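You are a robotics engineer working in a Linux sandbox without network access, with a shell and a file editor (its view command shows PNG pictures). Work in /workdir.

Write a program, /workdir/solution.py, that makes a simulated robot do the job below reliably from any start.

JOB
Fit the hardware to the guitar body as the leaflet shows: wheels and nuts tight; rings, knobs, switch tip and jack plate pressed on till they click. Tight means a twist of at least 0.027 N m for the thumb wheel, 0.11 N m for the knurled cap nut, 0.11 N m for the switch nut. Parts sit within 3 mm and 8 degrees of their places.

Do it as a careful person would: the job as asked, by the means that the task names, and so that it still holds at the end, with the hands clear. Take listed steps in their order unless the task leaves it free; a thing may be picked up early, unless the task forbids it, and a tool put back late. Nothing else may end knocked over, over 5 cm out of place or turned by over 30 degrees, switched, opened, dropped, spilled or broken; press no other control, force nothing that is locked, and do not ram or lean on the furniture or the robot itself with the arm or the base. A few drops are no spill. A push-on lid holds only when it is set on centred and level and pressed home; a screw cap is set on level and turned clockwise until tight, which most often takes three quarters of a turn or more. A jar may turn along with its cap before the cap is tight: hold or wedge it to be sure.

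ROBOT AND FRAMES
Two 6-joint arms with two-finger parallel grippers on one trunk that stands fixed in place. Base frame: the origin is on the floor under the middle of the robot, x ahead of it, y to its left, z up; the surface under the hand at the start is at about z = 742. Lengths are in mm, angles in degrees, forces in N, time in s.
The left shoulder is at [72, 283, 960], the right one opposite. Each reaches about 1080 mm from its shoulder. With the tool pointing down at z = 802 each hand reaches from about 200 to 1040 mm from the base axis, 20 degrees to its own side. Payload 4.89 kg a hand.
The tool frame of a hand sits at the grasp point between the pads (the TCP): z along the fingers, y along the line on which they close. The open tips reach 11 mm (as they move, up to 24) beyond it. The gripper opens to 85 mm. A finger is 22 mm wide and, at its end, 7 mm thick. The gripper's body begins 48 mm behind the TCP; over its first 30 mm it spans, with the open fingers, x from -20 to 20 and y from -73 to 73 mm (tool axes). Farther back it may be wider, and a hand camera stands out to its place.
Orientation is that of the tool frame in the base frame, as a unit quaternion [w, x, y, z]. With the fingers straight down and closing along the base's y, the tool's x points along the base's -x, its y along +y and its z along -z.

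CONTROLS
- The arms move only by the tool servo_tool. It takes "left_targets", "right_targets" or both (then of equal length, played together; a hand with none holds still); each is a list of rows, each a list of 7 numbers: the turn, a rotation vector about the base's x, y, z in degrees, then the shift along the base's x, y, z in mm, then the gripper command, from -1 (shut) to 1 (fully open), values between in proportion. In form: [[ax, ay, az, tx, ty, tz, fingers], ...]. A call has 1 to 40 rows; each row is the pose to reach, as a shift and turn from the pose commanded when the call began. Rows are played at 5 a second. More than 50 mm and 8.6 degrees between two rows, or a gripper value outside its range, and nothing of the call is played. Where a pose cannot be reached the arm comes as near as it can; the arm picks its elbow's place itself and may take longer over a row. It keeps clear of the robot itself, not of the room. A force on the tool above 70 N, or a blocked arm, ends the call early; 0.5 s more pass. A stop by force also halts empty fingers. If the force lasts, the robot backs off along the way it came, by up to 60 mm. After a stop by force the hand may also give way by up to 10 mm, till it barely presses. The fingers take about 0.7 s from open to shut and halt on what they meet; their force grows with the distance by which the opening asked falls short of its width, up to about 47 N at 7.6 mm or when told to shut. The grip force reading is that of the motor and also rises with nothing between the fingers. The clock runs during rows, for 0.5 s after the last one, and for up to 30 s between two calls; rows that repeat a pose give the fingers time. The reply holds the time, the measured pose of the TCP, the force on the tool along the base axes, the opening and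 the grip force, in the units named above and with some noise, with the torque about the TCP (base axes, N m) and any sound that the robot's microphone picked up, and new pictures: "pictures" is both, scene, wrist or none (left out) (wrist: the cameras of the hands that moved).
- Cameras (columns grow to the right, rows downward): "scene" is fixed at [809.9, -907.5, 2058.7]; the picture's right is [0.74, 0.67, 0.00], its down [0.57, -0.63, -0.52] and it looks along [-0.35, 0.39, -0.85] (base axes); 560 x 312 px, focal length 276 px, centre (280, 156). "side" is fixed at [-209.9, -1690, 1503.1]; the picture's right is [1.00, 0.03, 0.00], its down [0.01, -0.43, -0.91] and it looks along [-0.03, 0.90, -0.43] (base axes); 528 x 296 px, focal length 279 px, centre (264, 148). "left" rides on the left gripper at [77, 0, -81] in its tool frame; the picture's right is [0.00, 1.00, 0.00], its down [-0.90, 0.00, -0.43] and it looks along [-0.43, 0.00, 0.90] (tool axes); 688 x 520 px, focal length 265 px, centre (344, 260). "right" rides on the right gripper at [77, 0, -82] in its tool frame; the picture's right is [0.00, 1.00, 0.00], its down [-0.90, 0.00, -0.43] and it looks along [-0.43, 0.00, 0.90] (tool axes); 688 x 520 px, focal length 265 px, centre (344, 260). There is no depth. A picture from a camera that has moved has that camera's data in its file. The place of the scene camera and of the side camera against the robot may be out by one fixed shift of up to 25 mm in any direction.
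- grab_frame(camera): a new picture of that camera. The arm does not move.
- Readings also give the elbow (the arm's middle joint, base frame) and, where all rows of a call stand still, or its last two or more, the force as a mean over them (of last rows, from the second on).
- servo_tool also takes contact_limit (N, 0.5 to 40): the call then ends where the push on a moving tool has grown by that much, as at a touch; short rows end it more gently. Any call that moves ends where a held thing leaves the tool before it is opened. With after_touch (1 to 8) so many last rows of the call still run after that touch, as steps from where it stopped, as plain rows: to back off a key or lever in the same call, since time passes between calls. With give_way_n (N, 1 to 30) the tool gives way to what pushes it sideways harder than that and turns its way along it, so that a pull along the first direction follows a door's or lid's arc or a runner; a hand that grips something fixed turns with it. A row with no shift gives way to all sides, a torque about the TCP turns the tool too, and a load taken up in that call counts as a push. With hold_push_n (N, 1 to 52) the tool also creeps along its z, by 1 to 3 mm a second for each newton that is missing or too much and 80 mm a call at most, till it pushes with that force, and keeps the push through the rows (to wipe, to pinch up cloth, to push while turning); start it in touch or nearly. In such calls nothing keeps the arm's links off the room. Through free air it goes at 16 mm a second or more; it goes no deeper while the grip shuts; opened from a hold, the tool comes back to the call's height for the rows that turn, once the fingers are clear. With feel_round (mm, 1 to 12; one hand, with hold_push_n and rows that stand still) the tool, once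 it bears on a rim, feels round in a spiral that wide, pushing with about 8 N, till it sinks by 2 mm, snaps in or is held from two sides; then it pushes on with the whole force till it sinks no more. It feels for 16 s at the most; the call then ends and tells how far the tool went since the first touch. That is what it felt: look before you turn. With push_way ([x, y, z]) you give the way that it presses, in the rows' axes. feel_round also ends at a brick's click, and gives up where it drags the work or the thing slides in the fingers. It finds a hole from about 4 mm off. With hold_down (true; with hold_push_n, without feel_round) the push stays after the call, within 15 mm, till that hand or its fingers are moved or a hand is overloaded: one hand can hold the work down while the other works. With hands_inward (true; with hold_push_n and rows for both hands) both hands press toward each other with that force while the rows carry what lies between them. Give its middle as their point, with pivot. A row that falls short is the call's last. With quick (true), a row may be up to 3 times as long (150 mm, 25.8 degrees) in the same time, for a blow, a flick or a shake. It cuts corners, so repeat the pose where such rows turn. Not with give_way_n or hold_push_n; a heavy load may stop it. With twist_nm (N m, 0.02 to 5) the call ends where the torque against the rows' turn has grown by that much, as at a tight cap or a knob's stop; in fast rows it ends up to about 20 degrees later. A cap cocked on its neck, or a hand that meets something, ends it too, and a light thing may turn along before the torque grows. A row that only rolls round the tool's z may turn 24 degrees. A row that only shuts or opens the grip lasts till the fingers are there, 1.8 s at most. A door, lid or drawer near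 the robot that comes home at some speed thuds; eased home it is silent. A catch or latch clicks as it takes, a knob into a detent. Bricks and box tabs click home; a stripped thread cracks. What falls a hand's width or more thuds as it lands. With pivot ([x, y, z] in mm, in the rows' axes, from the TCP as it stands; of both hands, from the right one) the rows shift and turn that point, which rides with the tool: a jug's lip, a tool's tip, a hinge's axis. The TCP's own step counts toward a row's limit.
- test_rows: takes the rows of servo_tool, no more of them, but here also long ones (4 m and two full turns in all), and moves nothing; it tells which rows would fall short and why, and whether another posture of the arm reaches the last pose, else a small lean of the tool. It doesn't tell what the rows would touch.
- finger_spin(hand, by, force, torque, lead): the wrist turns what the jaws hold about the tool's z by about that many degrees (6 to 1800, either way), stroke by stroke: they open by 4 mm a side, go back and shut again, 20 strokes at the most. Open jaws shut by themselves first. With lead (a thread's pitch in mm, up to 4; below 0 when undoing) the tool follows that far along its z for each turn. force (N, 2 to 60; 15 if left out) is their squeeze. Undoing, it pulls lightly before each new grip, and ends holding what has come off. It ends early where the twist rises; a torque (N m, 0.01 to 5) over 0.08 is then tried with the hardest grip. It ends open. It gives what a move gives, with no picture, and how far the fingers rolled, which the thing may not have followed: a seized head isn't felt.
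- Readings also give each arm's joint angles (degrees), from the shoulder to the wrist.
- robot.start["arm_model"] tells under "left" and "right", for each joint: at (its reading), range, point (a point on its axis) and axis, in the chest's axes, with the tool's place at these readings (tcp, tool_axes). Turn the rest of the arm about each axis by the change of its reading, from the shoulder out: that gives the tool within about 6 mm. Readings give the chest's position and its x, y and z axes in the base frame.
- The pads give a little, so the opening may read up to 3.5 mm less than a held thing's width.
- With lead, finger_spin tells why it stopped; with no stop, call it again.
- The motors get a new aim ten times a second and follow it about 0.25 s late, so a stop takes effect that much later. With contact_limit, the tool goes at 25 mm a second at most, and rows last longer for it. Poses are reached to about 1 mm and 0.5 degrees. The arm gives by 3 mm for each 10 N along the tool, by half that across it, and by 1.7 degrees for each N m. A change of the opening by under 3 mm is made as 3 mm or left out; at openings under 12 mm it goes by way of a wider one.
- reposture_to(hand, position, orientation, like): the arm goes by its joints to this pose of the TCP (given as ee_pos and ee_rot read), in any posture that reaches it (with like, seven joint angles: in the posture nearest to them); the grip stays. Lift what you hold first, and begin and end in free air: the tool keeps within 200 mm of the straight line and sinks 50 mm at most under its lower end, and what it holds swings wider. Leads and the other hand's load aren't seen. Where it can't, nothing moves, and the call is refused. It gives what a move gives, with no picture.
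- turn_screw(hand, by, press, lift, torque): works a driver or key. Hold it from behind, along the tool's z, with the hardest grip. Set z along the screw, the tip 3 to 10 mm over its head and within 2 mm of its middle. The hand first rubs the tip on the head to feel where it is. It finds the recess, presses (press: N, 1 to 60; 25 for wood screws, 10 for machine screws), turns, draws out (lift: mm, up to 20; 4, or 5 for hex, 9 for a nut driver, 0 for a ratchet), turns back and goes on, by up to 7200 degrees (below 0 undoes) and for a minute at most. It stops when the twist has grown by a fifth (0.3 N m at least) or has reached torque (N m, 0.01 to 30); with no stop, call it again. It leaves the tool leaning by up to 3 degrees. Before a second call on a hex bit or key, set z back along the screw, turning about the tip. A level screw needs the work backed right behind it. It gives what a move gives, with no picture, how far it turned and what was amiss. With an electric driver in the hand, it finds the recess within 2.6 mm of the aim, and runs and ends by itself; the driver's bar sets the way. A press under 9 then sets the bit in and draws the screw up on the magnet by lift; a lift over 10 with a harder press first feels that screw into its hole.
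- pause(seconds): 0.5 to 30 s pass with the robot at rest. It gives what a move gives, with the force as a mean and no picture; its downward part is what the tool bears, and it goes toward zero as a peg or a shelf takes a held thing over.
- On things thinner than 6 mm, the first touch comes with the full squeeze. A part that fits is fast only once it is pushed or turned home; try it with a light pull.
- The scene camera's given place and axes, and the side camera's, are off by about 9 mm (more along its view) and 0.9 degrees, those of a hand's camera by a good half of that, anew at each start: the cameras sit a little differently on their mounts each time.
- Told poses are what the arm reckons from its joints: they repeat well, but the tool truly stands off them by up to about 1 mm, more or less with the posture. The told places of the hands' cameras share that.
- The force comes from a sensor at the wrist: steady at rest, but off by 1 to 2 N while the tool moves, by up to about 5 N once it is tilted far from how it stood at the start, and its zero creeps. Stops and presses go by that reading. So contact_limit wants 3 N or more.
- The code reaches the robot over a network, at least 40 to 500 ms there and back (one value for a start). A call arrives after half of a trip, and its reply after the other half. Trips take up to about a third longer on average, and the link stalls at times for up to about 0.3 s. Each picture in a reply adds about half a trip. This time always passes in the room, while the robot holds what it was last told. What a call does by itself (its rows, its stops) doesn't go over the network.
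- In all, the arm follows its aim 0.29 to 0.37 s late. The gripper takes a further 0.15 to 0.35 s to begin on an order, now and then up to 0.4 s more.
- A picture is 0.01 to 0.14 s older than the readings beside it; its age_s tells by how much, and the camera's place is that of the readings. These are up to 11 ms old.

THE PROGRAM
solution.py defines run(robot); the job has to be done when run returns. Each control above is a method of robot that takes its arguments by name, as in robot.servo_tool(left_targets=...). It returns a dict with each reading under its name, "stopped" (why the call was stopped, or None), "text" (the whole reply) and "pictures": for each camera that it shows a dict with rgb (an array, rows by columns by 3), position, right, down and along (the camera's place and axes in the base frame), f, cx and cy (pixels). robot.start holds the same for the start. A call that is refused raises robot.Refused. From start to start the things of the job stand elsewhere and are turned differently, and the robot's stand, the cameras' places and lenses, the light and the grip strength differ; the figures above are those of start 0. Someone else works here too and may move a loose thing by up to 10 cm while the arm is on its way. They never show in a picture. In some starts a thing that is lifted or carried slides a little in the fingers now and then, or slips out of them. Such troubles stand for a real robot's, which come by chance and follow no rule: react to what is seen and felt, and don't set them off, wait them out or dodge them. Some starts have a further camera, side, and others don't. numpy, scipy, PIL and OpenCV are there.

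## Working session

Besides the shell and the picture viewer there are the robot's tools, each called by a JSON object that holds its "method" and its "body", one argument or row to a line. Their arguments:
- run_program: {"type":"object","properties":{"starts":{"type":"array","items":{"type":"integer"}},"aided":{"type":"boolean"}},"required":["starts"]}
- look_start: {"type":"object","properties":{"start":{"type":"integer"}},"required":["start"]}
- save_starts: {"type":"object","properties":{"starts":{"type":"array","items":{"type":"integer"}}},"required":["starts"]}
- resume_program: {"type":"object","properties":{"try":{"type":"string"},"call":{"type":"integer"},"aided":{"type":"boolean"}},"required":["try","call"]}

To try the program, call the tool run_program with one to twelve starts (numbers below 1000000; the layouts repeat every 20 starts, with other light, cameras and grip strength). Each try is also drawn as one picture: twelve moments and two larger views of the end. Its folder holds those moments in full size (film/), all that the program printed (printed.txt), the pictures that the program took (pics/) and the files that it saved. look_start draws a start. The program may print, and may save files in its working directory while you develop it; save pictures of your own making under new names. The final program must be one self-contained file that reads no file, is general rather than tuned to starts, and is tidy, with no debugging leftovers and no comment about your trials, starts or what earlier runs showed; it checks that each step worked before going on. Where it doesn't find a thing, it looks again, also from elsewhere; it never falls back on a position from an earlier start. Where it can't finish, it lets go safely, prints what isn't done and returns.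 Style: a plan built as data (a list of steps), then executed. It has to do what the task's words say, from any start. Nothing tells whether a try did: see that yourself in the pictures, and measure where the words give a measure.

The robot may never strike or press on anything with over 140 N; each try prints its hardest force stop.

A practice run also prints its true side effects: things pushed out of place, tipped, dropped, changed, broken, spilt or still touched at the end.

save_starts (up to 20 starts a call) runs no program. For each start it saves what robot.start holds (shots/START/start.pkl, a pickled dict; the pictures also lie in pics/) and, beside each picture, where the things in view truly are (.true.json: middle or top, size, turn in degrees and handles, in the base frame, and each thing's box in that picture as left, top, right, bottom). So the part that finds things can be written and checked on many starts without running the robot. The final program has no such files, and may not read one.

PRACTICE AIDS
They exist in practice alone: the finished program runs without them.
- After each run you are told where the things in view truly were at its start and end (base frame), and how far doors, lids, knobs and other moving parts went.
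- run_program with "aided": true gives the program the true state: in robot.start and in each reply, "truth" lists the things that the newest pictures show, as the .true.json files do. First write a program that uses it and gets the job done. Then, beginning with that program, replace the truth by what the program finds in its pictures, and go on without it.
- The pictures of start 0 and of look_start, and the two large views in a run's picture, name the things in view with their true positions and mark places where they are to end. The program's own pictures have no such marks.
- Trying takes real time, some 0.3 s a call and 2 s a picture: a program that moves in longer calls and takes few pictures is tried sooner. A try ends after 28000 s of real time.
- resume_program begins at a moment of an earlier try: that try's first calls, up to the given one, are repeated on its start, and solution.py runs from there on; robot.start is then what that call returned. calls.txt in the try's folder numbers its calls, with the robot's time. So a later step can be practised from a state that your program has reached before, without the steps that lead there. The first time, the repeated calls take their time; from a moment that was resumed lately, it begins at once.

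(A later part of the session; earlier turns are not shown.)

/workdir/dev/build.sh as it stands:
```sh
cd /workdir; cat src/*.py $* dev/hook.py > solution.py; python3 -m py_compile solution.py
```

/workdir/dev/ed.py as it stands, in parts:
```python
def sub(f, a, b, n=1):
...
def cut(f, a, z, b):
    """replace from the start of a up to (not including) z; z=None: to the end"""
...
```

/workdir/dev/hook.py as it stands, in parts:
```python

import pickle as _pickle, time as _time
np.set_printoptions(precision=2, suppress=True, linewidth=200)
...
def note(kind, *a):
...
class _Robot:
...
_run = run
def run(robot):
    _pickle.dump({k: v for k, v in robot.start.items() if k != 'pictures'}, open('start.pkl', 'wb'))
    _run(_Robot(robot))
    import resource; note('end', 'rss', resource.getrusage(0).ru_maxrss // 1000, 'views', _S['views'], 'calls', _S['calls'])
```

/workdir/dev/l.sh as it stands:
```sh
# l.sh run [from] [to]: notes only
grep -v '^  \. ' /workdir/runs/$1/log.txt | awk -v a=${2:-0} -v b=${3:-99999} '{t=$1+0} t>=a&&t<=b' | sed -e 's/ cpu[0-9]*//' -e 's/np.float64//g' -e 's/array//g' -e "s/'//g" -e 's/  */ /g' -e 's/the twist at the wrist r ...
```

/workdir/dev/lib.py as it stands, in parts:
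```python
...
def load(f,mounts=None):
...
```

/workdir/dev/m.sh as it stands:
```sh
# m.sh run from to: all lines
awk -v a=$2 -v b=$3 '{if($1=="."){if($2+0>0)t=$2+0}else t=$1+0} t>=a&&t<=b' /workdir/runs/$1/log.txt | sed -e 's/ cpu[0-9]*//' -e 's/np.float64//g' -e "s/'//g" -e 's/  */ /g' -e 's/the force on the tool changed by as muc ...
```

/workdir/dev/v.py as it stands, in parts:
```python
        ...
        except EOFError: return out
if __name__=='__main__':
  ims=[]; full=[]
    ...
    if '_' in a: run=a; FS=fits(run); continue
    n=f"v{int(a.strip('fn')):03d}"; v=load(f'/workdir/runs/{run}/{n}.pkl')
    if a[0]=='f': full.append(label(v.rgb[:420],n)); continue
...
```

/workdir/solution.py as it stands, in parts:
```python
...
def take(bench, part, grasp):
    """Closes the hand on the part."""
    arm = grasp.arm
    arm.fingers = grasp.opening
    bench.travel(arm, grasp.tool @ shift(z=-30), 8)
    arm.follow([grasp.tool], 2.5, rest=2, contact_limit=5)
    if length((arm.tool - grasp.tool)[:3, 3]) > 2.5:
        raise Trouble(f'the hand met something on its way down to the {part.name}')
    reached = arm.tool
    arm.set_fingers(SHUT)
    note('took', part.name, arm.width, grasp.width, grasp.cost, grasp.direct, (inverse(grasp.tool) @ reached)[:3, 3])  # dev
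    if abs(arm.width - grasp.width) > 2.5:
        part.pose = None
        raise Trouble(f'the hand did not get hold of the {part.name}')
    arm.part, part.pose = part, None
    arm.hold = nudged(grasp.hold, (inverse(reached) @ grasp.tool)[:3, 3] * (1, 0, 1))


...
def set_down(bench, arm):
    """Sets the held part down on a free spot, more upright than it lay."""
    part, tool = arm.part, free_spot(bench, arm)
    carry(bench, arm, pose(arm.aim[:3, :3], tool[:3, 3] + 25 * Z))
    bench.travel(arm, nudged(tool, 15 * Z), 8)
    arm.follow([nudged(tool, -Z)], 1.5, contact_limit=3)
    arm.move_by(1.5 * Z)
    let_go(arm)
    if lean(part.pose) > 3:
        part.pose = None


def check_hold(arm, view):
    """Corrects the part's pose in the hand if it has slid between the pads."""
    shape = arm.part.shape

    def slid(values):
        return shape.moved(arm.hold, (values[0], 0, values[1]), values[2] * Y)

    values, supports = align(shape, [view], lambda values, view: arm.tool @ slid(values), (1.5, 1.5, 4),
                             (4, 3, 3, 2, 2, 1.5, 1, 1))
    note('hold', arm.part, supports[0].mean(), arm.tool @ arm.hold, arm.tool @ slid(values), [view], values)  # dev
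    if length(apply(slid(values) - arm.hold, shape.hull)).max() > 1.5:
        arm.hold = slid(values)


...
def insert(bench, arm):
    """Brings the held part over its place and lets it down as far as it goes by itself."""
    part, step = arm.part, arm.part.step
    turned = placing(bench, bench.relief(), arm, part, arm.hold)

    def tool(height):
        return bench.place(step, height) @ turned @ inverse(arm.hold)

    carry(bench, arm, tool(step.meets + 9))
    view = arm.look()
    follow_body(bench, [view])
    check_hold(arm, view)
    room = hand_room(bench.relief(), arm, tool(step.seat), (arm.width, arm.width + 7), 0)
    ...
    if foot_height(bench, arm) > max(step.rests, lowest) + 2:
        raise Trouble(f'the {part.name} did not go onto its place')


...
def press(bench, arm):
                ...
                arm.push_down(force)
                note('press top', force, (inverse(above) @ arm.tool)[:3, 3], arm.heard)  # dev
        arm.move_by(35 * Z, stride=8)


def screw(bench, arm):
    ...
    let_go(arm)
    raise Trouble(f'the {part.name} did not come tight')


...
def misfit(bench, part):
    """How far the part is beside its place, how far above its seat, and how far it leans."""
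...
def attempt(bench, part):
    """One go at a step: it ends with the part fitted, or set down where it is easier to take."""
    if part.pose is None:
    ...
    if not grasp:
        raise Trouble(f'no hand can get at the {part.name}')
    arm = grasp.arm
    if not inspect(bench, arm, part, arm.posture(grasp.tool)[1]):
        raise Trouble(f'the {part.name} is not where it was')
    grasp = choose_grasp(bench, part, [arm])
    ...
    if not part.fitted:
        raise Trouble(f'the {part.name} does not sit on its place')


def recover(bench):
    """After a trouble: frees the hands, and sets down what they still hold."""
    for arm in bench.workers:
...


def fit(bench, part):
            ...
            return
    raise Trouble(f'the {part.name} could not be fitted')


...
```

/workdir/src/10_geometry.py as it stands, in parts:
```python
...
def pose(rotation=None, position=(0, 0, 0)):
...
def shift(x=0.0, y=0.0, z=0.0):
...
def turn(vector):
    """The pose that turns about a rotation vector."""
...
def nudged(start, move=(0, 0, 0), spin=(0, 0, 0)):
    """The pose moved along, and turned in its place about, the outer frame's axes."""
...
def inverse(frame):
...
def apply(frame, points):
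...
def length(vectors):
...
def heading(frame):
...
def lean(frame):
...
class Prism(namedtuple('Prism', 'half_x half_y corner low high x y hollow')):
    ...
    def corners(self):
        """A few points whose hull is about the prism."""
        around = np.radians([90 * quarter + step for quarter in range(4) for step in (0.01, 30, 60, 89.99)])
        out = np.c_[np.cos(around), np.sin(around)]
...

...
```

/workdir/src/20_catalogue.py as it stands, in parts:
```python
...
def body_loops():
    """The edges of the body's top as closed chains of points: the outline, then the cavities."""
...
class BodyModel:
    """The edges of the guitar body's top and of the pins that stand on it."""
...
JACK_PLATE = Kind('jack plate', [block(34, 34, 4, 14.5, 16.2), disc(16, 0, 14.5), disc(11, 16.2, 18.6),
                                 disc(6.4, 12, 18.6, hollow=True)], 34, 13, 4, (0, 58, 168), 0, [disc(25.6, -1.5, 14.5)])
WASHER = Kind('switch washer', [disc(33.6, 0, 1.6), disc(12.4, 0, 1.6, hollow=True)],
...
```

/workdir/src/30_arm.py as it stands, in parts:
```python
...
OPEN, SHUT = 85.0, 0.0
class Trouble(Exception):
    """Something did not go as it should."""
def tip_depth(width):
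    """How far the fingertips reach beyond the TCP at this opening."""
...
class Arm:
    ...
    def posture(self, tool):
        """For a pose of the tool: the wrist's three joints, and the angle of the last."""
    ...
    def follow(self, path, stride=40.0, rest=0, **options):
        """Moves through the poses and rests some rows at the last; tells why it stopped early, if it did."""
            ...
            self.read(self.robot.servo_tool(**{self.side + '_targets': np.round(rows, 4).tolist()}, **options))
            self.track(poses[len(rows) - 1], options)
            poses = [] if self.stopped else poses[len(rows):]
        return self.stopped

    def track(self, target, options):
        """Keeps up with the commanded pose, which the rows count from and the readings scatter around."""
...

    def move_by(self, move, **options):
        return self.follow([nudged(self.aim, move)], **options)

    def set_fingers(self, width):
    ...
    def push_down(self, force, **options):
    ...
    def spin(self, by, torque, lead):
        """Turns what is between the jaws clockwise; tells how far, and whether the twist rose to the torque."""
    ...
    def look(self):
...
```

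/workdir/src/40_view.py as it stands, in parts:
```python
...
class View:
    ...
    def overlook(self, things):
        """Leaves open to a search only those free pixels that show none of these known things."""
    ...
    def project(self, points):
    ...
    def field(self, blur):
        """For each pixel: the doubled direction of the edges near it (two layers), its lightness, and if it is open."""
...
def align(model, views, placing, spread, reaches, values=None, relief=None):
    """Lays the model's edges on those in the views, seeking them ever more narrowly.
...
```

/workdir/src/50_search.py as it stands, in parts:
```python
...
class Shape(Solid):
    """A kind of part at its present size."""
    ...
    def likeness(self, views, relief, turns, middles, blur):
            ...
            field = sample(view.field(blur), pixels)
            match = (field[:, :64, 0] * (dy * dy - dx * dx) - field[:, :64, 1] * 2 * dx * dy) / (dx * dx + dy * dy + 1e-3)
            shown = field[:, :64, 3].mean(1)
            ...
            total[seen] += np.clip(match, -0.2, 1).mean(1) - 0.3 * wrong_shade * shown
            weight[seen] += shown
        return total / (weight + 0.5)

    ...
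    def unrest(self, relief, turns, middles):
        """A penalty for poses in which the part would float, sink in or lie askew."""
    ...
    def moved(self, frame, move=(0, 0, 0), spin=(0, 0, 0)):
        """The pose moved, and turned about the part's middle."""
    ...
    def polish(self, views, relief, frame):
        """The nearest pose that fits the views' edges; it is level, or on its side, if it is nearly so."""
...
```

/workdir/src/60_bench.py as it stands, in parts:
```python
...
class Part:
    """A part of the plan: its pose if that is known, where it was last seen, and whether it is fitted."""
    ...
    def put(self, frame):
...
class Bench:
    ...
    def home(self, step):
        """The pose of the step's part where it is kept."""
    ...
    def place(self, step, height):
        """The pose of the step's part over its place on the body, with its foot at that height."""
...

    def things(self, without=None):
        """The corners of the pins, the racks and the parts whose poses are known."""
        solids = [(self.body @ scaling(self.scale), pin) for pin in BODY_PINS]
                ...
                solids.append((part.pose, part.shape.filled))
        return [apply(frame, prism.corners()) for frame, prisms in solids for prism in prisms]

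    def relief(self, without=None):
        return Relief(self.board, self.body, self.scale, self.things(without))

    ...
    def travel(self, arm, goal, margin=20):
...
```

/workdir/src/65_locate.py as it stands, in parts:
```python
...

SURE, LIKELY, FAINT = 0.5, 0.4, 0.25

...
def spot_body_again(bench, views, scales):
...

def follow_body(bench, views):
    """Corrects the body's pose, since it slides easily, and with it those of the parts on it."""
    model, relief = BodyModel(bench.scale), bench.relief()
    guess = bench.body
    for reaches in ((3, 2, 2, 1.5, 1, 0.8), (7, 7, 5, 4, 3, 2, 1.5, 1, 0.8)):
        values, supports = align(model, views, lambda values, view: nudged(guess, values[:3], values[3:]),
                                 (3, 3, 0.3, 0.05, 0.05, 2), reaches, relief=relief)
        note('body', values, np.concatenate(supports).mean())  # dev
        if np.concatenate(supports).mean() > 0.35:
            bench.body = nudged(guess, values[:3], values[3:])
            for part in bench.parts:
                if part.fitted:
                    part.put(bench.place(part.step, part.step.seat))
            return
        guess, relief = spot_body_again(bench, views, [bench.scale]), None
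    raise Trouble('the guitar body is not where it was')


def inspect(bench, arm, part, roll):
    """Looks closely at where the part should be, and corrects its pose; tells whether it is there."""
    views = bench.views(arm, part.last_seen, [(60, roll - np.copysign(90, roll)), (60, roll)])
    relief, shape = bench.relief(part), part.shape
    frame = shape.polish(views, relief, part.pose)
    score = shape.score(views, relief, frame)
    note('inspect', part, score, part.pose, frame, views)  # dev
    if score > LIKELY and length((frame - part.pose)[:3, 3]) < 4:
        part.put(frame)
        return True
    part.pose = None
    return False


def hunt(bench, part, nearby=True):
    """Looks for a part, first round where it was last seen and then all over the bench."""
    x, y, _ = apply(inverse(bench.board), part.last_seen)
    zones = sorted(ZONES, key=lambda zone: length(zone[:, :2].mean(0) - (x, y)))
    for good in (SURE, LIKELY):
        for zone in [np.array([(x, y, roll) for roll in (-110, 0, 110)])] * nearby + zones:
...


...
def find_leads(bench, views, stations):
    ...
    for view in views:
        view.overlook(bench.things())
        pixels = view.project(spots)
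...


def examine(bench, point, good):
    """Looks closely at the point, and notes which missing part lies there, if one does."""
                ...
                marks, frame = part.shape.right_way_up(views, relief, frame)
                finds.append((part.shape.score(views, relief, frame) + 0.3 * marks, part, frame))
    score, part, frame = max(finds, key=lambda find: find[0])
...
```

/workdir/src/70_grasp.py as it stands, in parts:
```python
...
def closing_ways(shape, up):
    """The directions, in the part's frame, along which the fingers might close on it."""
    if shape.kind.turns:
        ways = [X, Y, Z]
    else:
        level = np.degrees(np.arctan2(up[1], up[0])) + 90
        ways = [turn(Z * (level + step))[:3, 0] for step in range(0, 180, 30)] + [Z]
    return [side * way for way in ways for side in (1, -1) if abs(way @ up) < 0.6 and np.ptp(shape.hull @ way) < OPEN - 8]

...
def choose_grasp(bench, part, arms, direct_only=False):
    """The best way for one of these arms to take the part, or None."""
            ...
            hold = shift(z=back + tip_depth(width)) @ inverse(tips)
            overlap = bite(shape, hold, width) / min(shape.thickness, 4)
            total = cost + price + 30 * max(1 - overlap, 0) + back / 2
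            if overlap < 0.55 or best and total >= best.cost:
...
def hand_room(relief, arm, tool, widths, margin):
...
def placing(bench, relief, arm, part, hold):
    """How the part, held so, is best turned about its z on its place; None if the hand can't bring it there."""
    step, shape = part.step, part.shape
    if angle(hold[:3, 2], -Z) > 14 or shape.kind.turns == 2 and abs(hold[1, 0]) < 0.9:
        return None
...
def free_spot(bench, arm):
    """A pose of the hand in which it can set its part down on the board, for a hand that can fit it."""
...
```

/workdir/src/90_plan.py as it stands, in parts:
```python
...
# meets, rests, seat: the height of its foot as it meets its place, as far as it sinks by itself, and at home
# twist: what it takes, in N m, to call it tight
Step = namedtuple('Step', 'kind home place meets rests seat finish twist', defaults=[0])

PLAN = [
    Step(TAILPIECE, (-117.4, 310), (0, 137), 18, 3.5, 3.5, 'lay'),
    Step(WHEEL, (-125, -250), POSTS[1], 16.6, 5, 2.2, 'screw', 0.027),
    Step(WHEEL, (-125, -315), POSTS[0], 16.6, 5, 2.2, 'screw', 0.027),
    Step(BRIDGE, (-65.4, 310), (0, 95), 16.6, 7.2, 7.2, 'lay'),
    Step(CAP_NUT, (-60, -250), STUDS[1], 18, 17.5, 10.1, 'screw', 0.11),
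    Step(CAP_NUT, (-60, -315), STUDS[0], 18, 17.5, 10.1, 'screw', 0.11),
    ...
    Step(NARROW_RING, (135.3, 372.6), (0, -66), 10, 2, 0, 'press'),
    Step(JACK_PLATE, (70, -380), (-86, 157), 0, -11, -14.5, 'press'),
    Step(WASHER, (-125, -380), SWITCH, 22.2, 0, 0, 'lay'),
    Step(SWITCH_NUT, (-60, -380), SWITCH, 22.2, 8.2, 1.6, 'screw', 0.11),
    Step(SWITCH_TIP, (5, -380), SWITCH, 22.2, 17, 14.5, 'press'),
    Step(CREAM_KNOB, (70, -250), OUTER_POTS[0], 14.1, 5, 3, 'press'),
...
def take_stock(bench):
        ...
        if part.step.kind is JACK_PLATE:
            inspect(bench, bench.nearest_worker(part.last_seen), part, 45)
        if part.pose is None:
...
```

View /tmp/a.png

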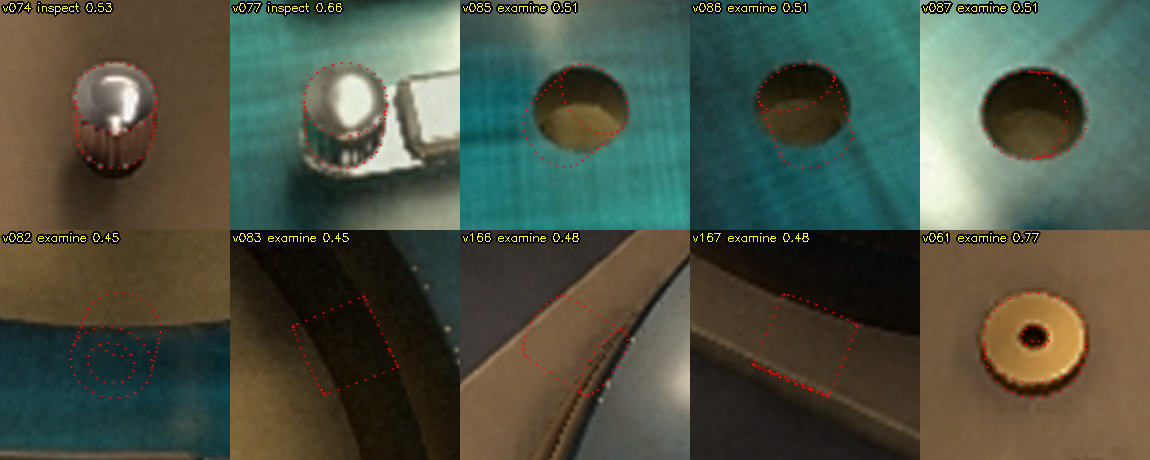

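```bash
cd /workdir && python3 - <<'EOF'
import sys; sys.path.insert(0,'dev')
from ed import *
# likeness
cut('50',"            match = (field","            weight[seen]","""            doubled = np.array([dy * dy - dx * dx, -2 * dx * dy]) / (dx * dx + dy * dy + 1e-3)
            match = np.clip(field[:, :64, 0] * doubled[0] + field[:, :64, 1] * doubled[1], -0.2, 1)
            one_sided = np.hypot(*np.mean((match - match.mean(1)[:, None]) * doubled, axis=2))
            shown = field[:, :64, 3].mean(1)
            wrong_shade = np.maximum(0.5 - self.kind.shade * field[:, 64:, 2].mean(1), 0) * abs(self.kind.shade)
            total[seen] += match.mean(1) - 0.6 * one_sided - 0.25 * wrong_shade * shown
""")
# arm: slips
sub('30',"""            self.track(poses[len(rows) - 1], options)
""","""            self.track(poses[len(rows) - 1], options)
            self.check_grip()
""")
sub('30',"""    def move_by(""","""    def check_grip(self):
        if self.part and ('left the tool' in (self.stopped or '') or self.width < 5):
            part, self.part = self.part, None
            part.last_seen = apply(self.tool @ self.hold, part.shape.middle)
            raise Trouble(f'the {part.name} slipped out of the hand')

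    def move_by(""")
# bench
sub('60',"""        return [apply(frame, prism.corners()) for frame, prisms in solids for prism in prisms]
""","""        things = [apply(frame, prism.corners()) for frame, prisms in solids for prism in prisms]
        return [thing for thing in things if not without or length((thing.mean(0) - without.last_seen)[:2]) > 3]
""")
sub('60','''"""The corners of the pins, the racks and the parts whose poses are known."""''','''"""The corners of the pins, racks and known parts, leaving out one part and whatever it is threaded on."""''')
sub('60',"""    def things(""","""    def misfit(self, part):
        \"\"\"How far the part is beside its place and above its seat, and by how much it is turned from it.\"\"\"
        local = inverse(self.place(part.step, part.step.seat)) @ part.pose
        period = 360 / (part.step.kind.turns or 360)
        return length(local[:2, 3]), local[2, 3], max(lean(local), abs((heading(local) + period / 2) % period - period / 2))

    def things(""")
# locate
cut('65','def follow_body','def hunt','''def follow_body(bench, views):
    """Corrects the body's pose, since it slides easily, and with it those of the parts on it."""
    def refit(guess, relief):
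        values, supports = align(BodyModel(bench.scale), views, lambda values, _: nudged(guess, values[:3], values[3:]),
                                 (3, 3, 0.3, 0.05, 0.05, 2), (6, 5, 4, 3, 2, 1.5, 1, 0.8), relief=relief)
        note('body', values, np.concatenate(supports).mean())  # dev
        return np.concatenate(supports).mean(), nudged(guess, values[:3], values[3:])

    fits = [refit(bench.body, bench.relief())]
    if fits[0][0] < 0.5:
        fits.append(refit(spot_body_again(bench, views, [bench.scale]), None))
    support, body = max(fits, key=lambda fit: fit[0])
    if support < 0.3:
        raise Trouble('the guitar body is not where it was')
    bench.body = body
    for part in bench.parts:
        if part.fitted:
            part.put(bench.place(part.step, part.step.seat))


def close_views(bench, arm, point, roll):
    return bench.views(arm, point, [(60, roll - np.copysign(90, roll)), (60, roll)])


def confirm(bench, part, views, good=LIKELY):
    """Corrects the part's pose by close views of it, or forgets the pose if they show that it isn't there."""
    relief, shape = bench.relief(part), part.shape
    frame = shape.polish(views, relief, part.pose)
    score = shape.score(views, relief, frame) - 0.02 * max(length((frame - part.pose)[:3, 3]) - 3, 0)
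    note('inspect', part, score, part.pose, frame, views)  # dev
    part.pose = None
    if score > good:
        part.put(frame)
    return score > good


''')
sub('65',"SURE, LIKELY, FAINT = 0.5, 0.4, 0.25","SURE, LIKELY, FAINT = 0.46, 0.36, 0.25")
sub('65',"view.overlook(bench.things())","view.overlook(bench.landmarks())",0)
sub('65',"finds.append((part.shape.score(views, relief, frame) + 0.3 * marks, part, frame))","""unrest = part.shape.unrest(relief, frame[None, :3, :3], apply(frame, [part.shape.middle]))[0]
                finds.append((part.shape.score(views, relief, frame) + 0.3 * marks - unrest, part, frame))""")
sub('60',"""    def relief(""","""    def landmarks(self):
        \"\"\"The corners of all that a search might mistake for a part.\"\"\"
        return self.things() + [apply(self.body, self.scale * body_loops()[-1])]

    def relief(""")
# grasp
sub('70',"""    if shape.kind.turns:
        ways = [X, Y, Z]
    else:
        level = np.degrees(np.arctan2(up[1], up[0])) + 90
        ways = [turn(Z * (level + step))[:3, 0] for step in range(0, 180, 30)] + [Z]
""","""    first = 0 if shape.kind.turns else np.degrees(np.arctan2(up[1], up[0])) + 90
    ways = [turn(Z * (first + step))[:3, 0] for step in range(0, 180, 90 if shape.kind.turns == 2 else 15)] + [Z]
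""")
sub('70',"min(shape.thickness, 4)","min(0.7 * shape.thickness, 4)")
sub('70',"30 * max(1 - overlap, 0)","100 * max(1 - overlap, 0)")
sub('70',"shape.kind.turns == 2 and abs(hold[1, 0]) < 0.9:","shape.kind.turns and np.abs(hold[1, :shape.kind.turns // 2]).max() < 0.99:")
sub('20',"34, 13, 4,","34, 10.5, 4,")
sub('10',"(0.01, 30, 60, 89.99)","(0.01, 22.5, 45, 67.5, 89.99)")
sub('90',"inspect(bench, bench.nearest_worker(part.last_seen), part, 45)","confirm(bench, part, close_views(bench, bench.nearest_worker(part.last_seen), part.last_seen, 45))")
sub('90',"""# twist: what it takes, in N m, to call it tight
Step = namedtuple('Step', 'kind home place meets rests seat finish twist', defaults=[0])""","""# twist, pitch: how many N m make it tight, and how far one turn takes it
Step = namedtuple('Step', 'kind home place meets rests seat finish twist pitch', defaults=[0, 0])""")
sub('90',"0.027)","0.027, 0.8)",0); sub('90',"10.1, 'screw', 0.11)","10.1, 'screw', 0.11, 1.5)",0); sub('90',"1.6, 'screw', 0.11)","1.6, 'screw', 0.11, 1)")
sub('90',"22.2, 17, 14.5","22.2, 20, 14.5"); sub('90',"0, -11, -14.5","0, -9, -14.5")
sub('dev/hook.py',"import pickle as _pickle,","import ctypes; ctypes.CDLL('libc.so.6').mallopt(-3, 1 << 19)\nimport pickle as _pickle,")
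EOF
cat > src/80_fit.py <<'EOF'


# ---------------------------------------------------------------- handling the parts

SCREWING_ROLL = -75
ATTEMPTS = 8


def take(bench, part, grasp):
    """Closes the hand on the part."""
    arm = grasp.arm
    arm.fingers = grasp.opening
    bench.travel(arm, grasp.tool @ shift(z=-30), 8)
    arm.follow([grasp.tool], 2.5, rest=2, contact_limit=5)
    if length((arm.tool - grasp.tool)[:3, 3]) > 2.5:
        raise Trouble(f'the hand met something on its way down to the {part.name}')
    short = (inverse(arm.tool) @ grasp.tool)[:3, 3]
    arm.set_fingers(SHUT)
    note('took', part.name, arm.width, grasp.width, grasp.cost, grasp.direct, short)  # dev
    part.pose = None
    if abs(arm.width - grasp.width) > 2.5:
        raise Trouble(f'the hand did not get hold of the {part.name}')
    arm.part, arm.hold = part, nudged(grasp.hold, short * (1, 0, 1))


def carry(bench, arm, goal):
    """Lifts the held part clear, unless something hangs on it, and brings the hand to the goal."""
    part, start = arm.part, arm.aim
    if arm.move_by(15 * Z, stride=3, rest=2, contact_limit=9) or arm.force[2] < -5:
        arm.follow([start], 2)
        let_go(arm)
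        raise Trouble(f'the {part.name} did not come up by itself')
    bench.travel(arm, goal, 8)


def ease(arm):
    if arm.force[2] > 3:
        arm.move_by(0.3 * arm.force[2] * Z, rest=1)


def let_go(arm):
    """Opens the fingers a little, notes where their part then is, and draws the hand back."""
    ease(arm)
    if arm.part:
        arm.part.put(arm.tool @ arm.hold)
    arm.part = None
    if arm.fingers == SHUT:
        arm.set_fingers(arm.width + 7)
    arm.follow([arm.aim @ shift(z=-25)], 8)


def set_down(bench, arm):
    """Sets the held part down on a free spot, more upright than it lay."""
    part, tool = arm.part, free_spot(bench, arm)
    carry(bench, arm, pose(arm.aim[:3, :3], tool[:3, 3] + 25 * Z))
    bench.travel(arm, nudged(tool, 15 * Z), 8)
    arm.follow([nudged(tool, -Z)], 1.5, contact_limit=3)
    arm.move_by(1.5 * Z)
    let_go(arm)
    if lean(part.pose) > 3:
        part.pose = None


def fetch(bench, part):
    """Takes the part in the hand that suits it best, after a close look; gives the grasp."""
    grasp = choose_grasp(bench, part, bench.workers)
    if grasp:
        if not confirm(bench, part, close_views(bench, grasp.arm, part.last_seen, grasp.arm.posture(grasp.tool)[1])):
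            raise Trouble(f'the {part.name} is not where it was')
        grasp = choose_grasp(bench, part, [grasp.arm])
    if not grasp:
        raise Trouble(f'no hand can get at the {part.name}')
    take(bench, part, grasp)
    return grasp


def check_hold(arm, view):
    """Corrects the part's pose in the hand if it has slid between the pads."""
    shape = arm.part.shape

    def slid(values):
        return shape.moved(arm.hold, (values[0], 0, values[1]), values[2] * Y)

    values, supports = align(shape, [view], lambda values, _: arm.tool @ slid(values), (1.5, 1.5, 4),
                             (4, 3, 3, 2, 2, 1.5, 1, 1))
    before, after = (view.project(apply(arm.tool @ hold, shape.hull)) for hold in (arm.hold, slid(values)))
    note('hold', arm.part, supports[0].mean(), arm.tool @ arm.hold, arm.tool @ slid(values), [view], values, length(after - before).mean().round(1))  # dev
    if length(after - before).mean() > 2:
        arm.hold = slid(values)


def foot_height(bench, frame):
    """How high a part's foot is above the body's top, at scale 1."""
    return (inverse(bench.body) @ frame)[2, 3] / bench.scale


def insert(bench, arm):
    """Brings the held part over its place, lets it down onto it, and lets go."""
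    part, step = arm.part, arm.part.step
    turned = placing(bench, bench.relief(), arm, part, arm.hold)

    def tool(height):
        return bench.place(step, height) @ turned @ inverse(arm.hold)

    def foot():
        return foot_height(bench, arm.tool @ arm.hold)

    if turned is None:
        raise Trouble(f'the {part.name} sits badly in the hand')
    carry(bench, arm, tool(step.meets + 9))
    view = arm.look()
    follow_body(bench, [view])
    check_hold(arm, view)
    room = hand_room(bench.relief(), arm, tool(step.seat), (arm.width, arm.width + 7), 0)
    lowest = step.seat + max(0.8 - room, -1)
    arm.follow([tool(step.meets + 3)], 3, rest=2, contact_limit=5)
    note('over', (inverse(tool(step.meets + 3)) @ arm.tool)[:3, 3])  # dev
    arm.follow([tool(lowest)], 1.5, contact_limit=4)
    note('down', foot(), step.meets, step.rests, lowest)  # dev
    if foot() > max(step.rests, lowest) + 2:
        arm.push_down(7)
        note('pushed', foot())  # dev
    if foot() > step.meets - 1.5 > step.rests:
        arm.push_down(8, feel_round=3)
        note('felt', foot(), (inverse(tool(0)) @ arm.tool)[:2, 3], arm.stopped)  # dev
    if foot() > max(step.rests, lowest) + 3.5 and (step.finish != 'press' or foot() > step.meets - 1.5):
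        raise Trouble(f'the {part.name} did not go onto its place')
    for force in (12, 18, 24):
        if step.finish == 'press' and room > 0.5 and 'snap' not in arm.heard:
            arm.push_down(force)
            note('press', force, foot(), arm.heard)  # dev
    let_go(arm)


def square_hold(part):
    """The part's pose in a hand that has it upright and by its middle."""
    return shift(z=tip_depth(part.shape.across)) @ inverse(pose(np.c_[Y, X, -Z], part.shape.tips * Z))


def reach_over(bench, arm, part, opening):
    """Brings the empty hand over the part on its place; gives the hand's pose with the TCP on the body's top there."""
    step, hold = part.step, square_hold(part)
    turned = placing(bench, bench.relief(part), arm, part, hold)
    if turned is None:
        raise Trouble(f'the {arm.side} hand does not reach the place of the {part.name}')
    bench.travel(arm, bench.place(step, foot_height(bench, part.pose) + 25) @ turned @ inverse(hold), 4)
    follow_body(bench, [arm.look()])
    arm.set_fingers(opening)
    return bench.place(step, 0) @ turned @ pose(hold[:3, :3].T)


def lay(bench, arm, part):
    """A part that only lies on its place needs nothing more."""


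def press(bench, arm, part):
    """Presses on the part's top with the fingertips, ever harder, until it has clicked."""
    if 'snap' in arm.heard:
        return
    opening = max(part.shape.across - 9, SHUT)
    top = part.shape.hull[:, 2].max() + tip_depth(opening)
    tool = nudged(reach_over(bench, arm, part, opening), Z * (part.step.seat * bench.scale + top))
    arm.follow([nudged(tool, -5 * Z)], 1.5, contact_limit=4)
    for force in (12, 22, 32, 42, 52):
        if 'snap' not in arm.heard:
            arm.push_down(force)
            note('press top', force, (inverse(tool) @ arm.tool)[:3, 3], arm.heard)  # dev
    arm.move_by(40 * Z, stride=8)


def screw(bench, arm, part):
    """Runs the part down its thread until the twist shows, twice over, that it is tight."""
    step, shape = part.step, part.shape
    height, was_tight = min(foot_height(bench, part.pose), step.rests + 0.5), False
    tool = nudged(reach_over(bench, arm, part, shape.across + 8), Z * (shape.tips + tip_depth(shape.across)))
    for _ in range(10):
        arm.follow([nudged(tool, Z * height * bench.scale)], 2.5, rest=1, contact_limit=6)
        rolled, tight = arm.spin(150 if was_tight else 600, 1.6 * step.twist, step.pitch)
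        note('spin', rolled, tight, height, (inverse(tool) @ arm.tool)[:3, 3], arm.stopped, arm.heard)  # dev
        if tight and was_tight and rolled < 60:
            return let_go(arm)
        if 'nothing' in (arm.stopped or ''):
            break
        height, was_tight = max(height - step.pitch * rolled / 360, step.seat + 0.7), tight
    part.pose = None
    raise Trouble(f'the {part.name} did not come tight')


FINISHES = {'lay': lay, 'press': press, 'screw': screw}


def is_on_place(bench, part):
    """Whether the part is so far on its place that it only needs finishing."""
    step = part.step
    beside, above, askew = bench.misfit(part)
    highest = {'lay': 3, 'press': step.meets - step.seat - 1.5, 'screw': step.meets - step.seat + 3}[step.finish]
    return beside < 3 and above < highest and askew < (6 if step.finish == 'lay' else 15)


def check_seat(bench, arm, part):
    """Looks whether the part sits on its place."""
    views = close_views(bench, arm, part.last_seen, arm.posture(arm.aim)[1])
    follow_body(bench, views)
    part.put(bench.place(part.step, part.step.seat + 1))
    part.fitted = False
    if confirm(bench, part, views, FAINT):
        note('misfit', part.name, *bench.misfit(part))  # dev
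        part.fitted = np.all(np.less(bench.misfit(part), (3, 3, 7)))
    if not part.fitted:
        raise Trouble(f'the {part.name} does not sit on its place')


def attempt(bench, part):
    """One go at a step: it ends with the part fitted, or set down where it is easier to take."""
    for arm in bench.arms:
        arm.heard = ''
    if part.pose is None:
        hunt(bench, part)
    if is_on_place(bench, part):
        arm = bench.nearest_worker(part.last_seen)
    else:
        grasp = fetch(bench, part)
        arm = grasp.arm
        if not grasp.direct:
            return set_down(bench, arm)
        insert(bench, arm)
    FINISHES[part.step.finish](bench, arm, part)
    check_seat(bench, arm, part)


def recover(bench):
    """After a trouble: frees the hands, and sets down what they still hold."""
    for arm in bench.workers:
        ease(arm)
        if arm.part:
            set_down(bench, arm)
        elif hand_room(bench.relief(), arm, arm.aim, (OPEN,), 8) < 20:
            let_go(arm)


def fit(bench, part):
    """Does one step of the plan, in as many goes as it takes."""
    troubled = False
    for _ in range(ATTEMPTS):
        try:
            if troubled:
                recover(bench)
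            note('STEP', part.name)  # dev
            attempt(bench, part)
        except (Trouble, bench.robot.Refused) as trouble:
            print(f'Trying again: {trouble}.')
            note('TROUBLE', trouble)  # dev
            troubled = True
        if part.fitted:
            return
    raise Trouble(f'the {part.name} could not be fitted')
EOF
cat > dev/t11.py <<'EOF'
# re-run logged inspect fits with the present code
from v import *
import lib
N={}
def nt(k,*a): N[k]=a
lib.note=nt
SH={}
class FB(Bench):
    def __init__(s,state):
        s.body,s.board,s.scale,parts,s.mounts=state
        if s.scale not in SH: SH[s.scale]={st.kind.name:Shape(st.kind,s.scale) for st in PLAN}
        s.parts=[Part(st,SH[s.scale][st.kind.name],s.home(st)) for st in PLAN]
        for p,q in zip(s.parts,parts): p.pose,p.last_seen,p.fitted=q
    def views(s,*a): return s.V
    def nearest_worker(s,p): return None
def bench_at(run,names):
    b=FB(pickle.load(open(f'/workdir/runs/{run}/{names[-1]}.pkl','rb'))['state']); b.V=[load(f'/workdir/runs/{run}/{n}.pkl') for n in names]; return b
if __name__=='__main__':
  for run in sys.argv[2:]:
    out=[]
    for kind,i,s,score,before,after,names,*_ in fits(run):
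        if kind!=sys.argv[1]: continue
        b=bench_at(run,names); p=b.parts[i]
        if kind=='inspect': p.put(before); confirm(b,p,b.V)
        else: examine(b,apply(after,p.shape.middle),9)
        out.append(f'{names[0][1:]}{N[kind][0].name[:3]} {score:.2f}>{N[kind][1]:.2f}'.replace('0.','.'))
    print(run,*out,sep=' | ',flush=True)
EOF
python3 dev/t11.py inspect 014_start0 014_start2 014_start8; python3 dev/t11.py examine 014_start2; python3 dev/t10.py | cut -c1-200 | head -5
```

```text
014_start0 | 031jac .12>.10 | 041tai .59>.57 | 044tai .61>.58 | 046thu .64>.60 | 049thu .44>.46 | 051thu .63>.60 | 054thu .55>.51 | 056bri .56>.54 | 059bri .57>.56 | 061cap .57>.52 | 064cap .60>.58 | 066cap .64>.60 | 069cap .65>.64 | 071sil .69>.65 | 074sil .31>.20 | 082sil .48>.46 | 085sil .47>.43 | 087bla .70>.69 | 090bla .53>.47 | 092whi .77>.76 | 095whi .58>.54 | 097wid .73>.72 | 100wid .66>.60 | 102nar .75>.73 | 105nar .66>.61 | 107nar .72>.70 | 110nar .63>.58 | 112jac .65>.64 | 120jac .64>.63 | 128jac .63>.61 | 136jac .63>.61 | 144jac .64>.63 | 152jac .65>.64 | 160jac .63>.61 | 168jac .65>.64
014_start2 | 036jac .14>.10 | 046tai .58>.56 | 049tai .52>.50 | 051thu .70>.69 | 054thu .61>.58 | 056thu .67>.65 | 064thu .69>.68 | 067thu .61>.59 | 069bri .54>.52 | 072bri .57>.56 | 074cap .53>.49 | 077cap .66>.58 | 088cap .37>.31 | 099cap .46>.41 | 110cap .48>.43 | 200cap .38>.11 | 208cap .52>.50 | 304cap .36>.13
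014_start8 | 031jac .12>.10 | 041tai .54>.53 | 044tai .56>.53 | 046thu .61>.59 | 049thu .57>.51 | 051thu .67>.66 | 054thu .00>.55 | 062thu .59>.57
014_start2 | 022bla .89>.85 | 025sil .77>.71 | 033whi .87>.85 | 043jac .72>.71 | 061thu .77>.74 | 082cap .45>.21 | 085cap .51>.15 | 093cap .35>.19 | 096cap .52>.16 | 104cap .32>.16 | 107cap .53>.21 | 115cap .50>.22 | 123cap .33>.17 | 126cap .38>.17 | 129cap .33>.21 | 132cap .26>.12 | 140cap .33>.20 | 143cap .30>.30 | 146cap .32>.09 | 149cap .34>.17 | 157cap .33>.14 | 160cap .21>.15 | 163cap .34>.18 | 166cap .48>.17 | 174cap .26>.14 | 177cap .33>.18 | 180cap .26>.16 | 183cap .24>.16 | 189cap .36>.16 | 197cap .55>.29 | 205cap .52>.18 | 213cap .39>.18 | 221cap .40>.24 | 224cap .31>.19 | 227cap .41>.22 | 230cap .33>.16 | 238cap .32>.20 | 241cap .43>-.01 | 244cap .34>.20 | 247cap .43>.28 | 255cap .44>.20 | 258cap .47>.27 | 261cap .24>.17 | 264cap .36>.18 | 272cap .26>.15 | 275cap .22>.19 | 278cap .22>.15 | 281cap .26>.14 | 292cap .32>.20 | 295cap .30>.16 | 298cap .39>.23 | 301cap .49>.25
0 lrrlrrllllllrrrrrrrr 3s
1 lrrlrrllllllrrrrrrrr 3s
2 lrrlrrllllllrrrrrrrr 3s
3 lrrl [cap nut r c30 lean0 w14+14 ->[-100. -180.    0.] l0 t0]rl [black pickup l c62 lean45 w65+14 ->[-100.  360.    0.] l0 t45] [white pickup l c70 lean32 w65+14 ->[120. 240.   0.] l0 t30]lllrrrrrrr
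4 lrrlrrl [black pickup l c112 lean46 w25+5 ->[-85. 377.  15.] l35 t55]llllrrrrrrrr 4s
```

```bash
cd /workdir && python3 - <<'EOF'
import sys; sys.path.insert(0,'dev')
from ed import *
sub('65',"0.46, 0.36, 0.25","0.42, 0.34, 0.25")
sub('80',"""    troubled = False
""","")
sub('80',"""            if troubled:
                recover(bench)
""","""            recover(bench)
""")
sub('80',"""            troubled = True
""","")
sub('80','"""After a trouble: frees the hands, and sets down what they still hold."""','"""Frees the hands after a trouble, and sets down what they still hold."""')
sub('dev/hook.py',"    _run(_Robot(robot))\n","""    import sys, io; out, sys.stdout = sys.stdout, io.StringIO()
    try: _run(_Robot(robot))
    finally: said, sys.stdout = sys.stdout.getvalue().splitlines(), out; print(len(said) - 1, 'troubles;', *[l[:90] for l in said if not l.startswith('Trying')])
""")
EOF
sh dev/build.sh
```

```text
(no output)
```

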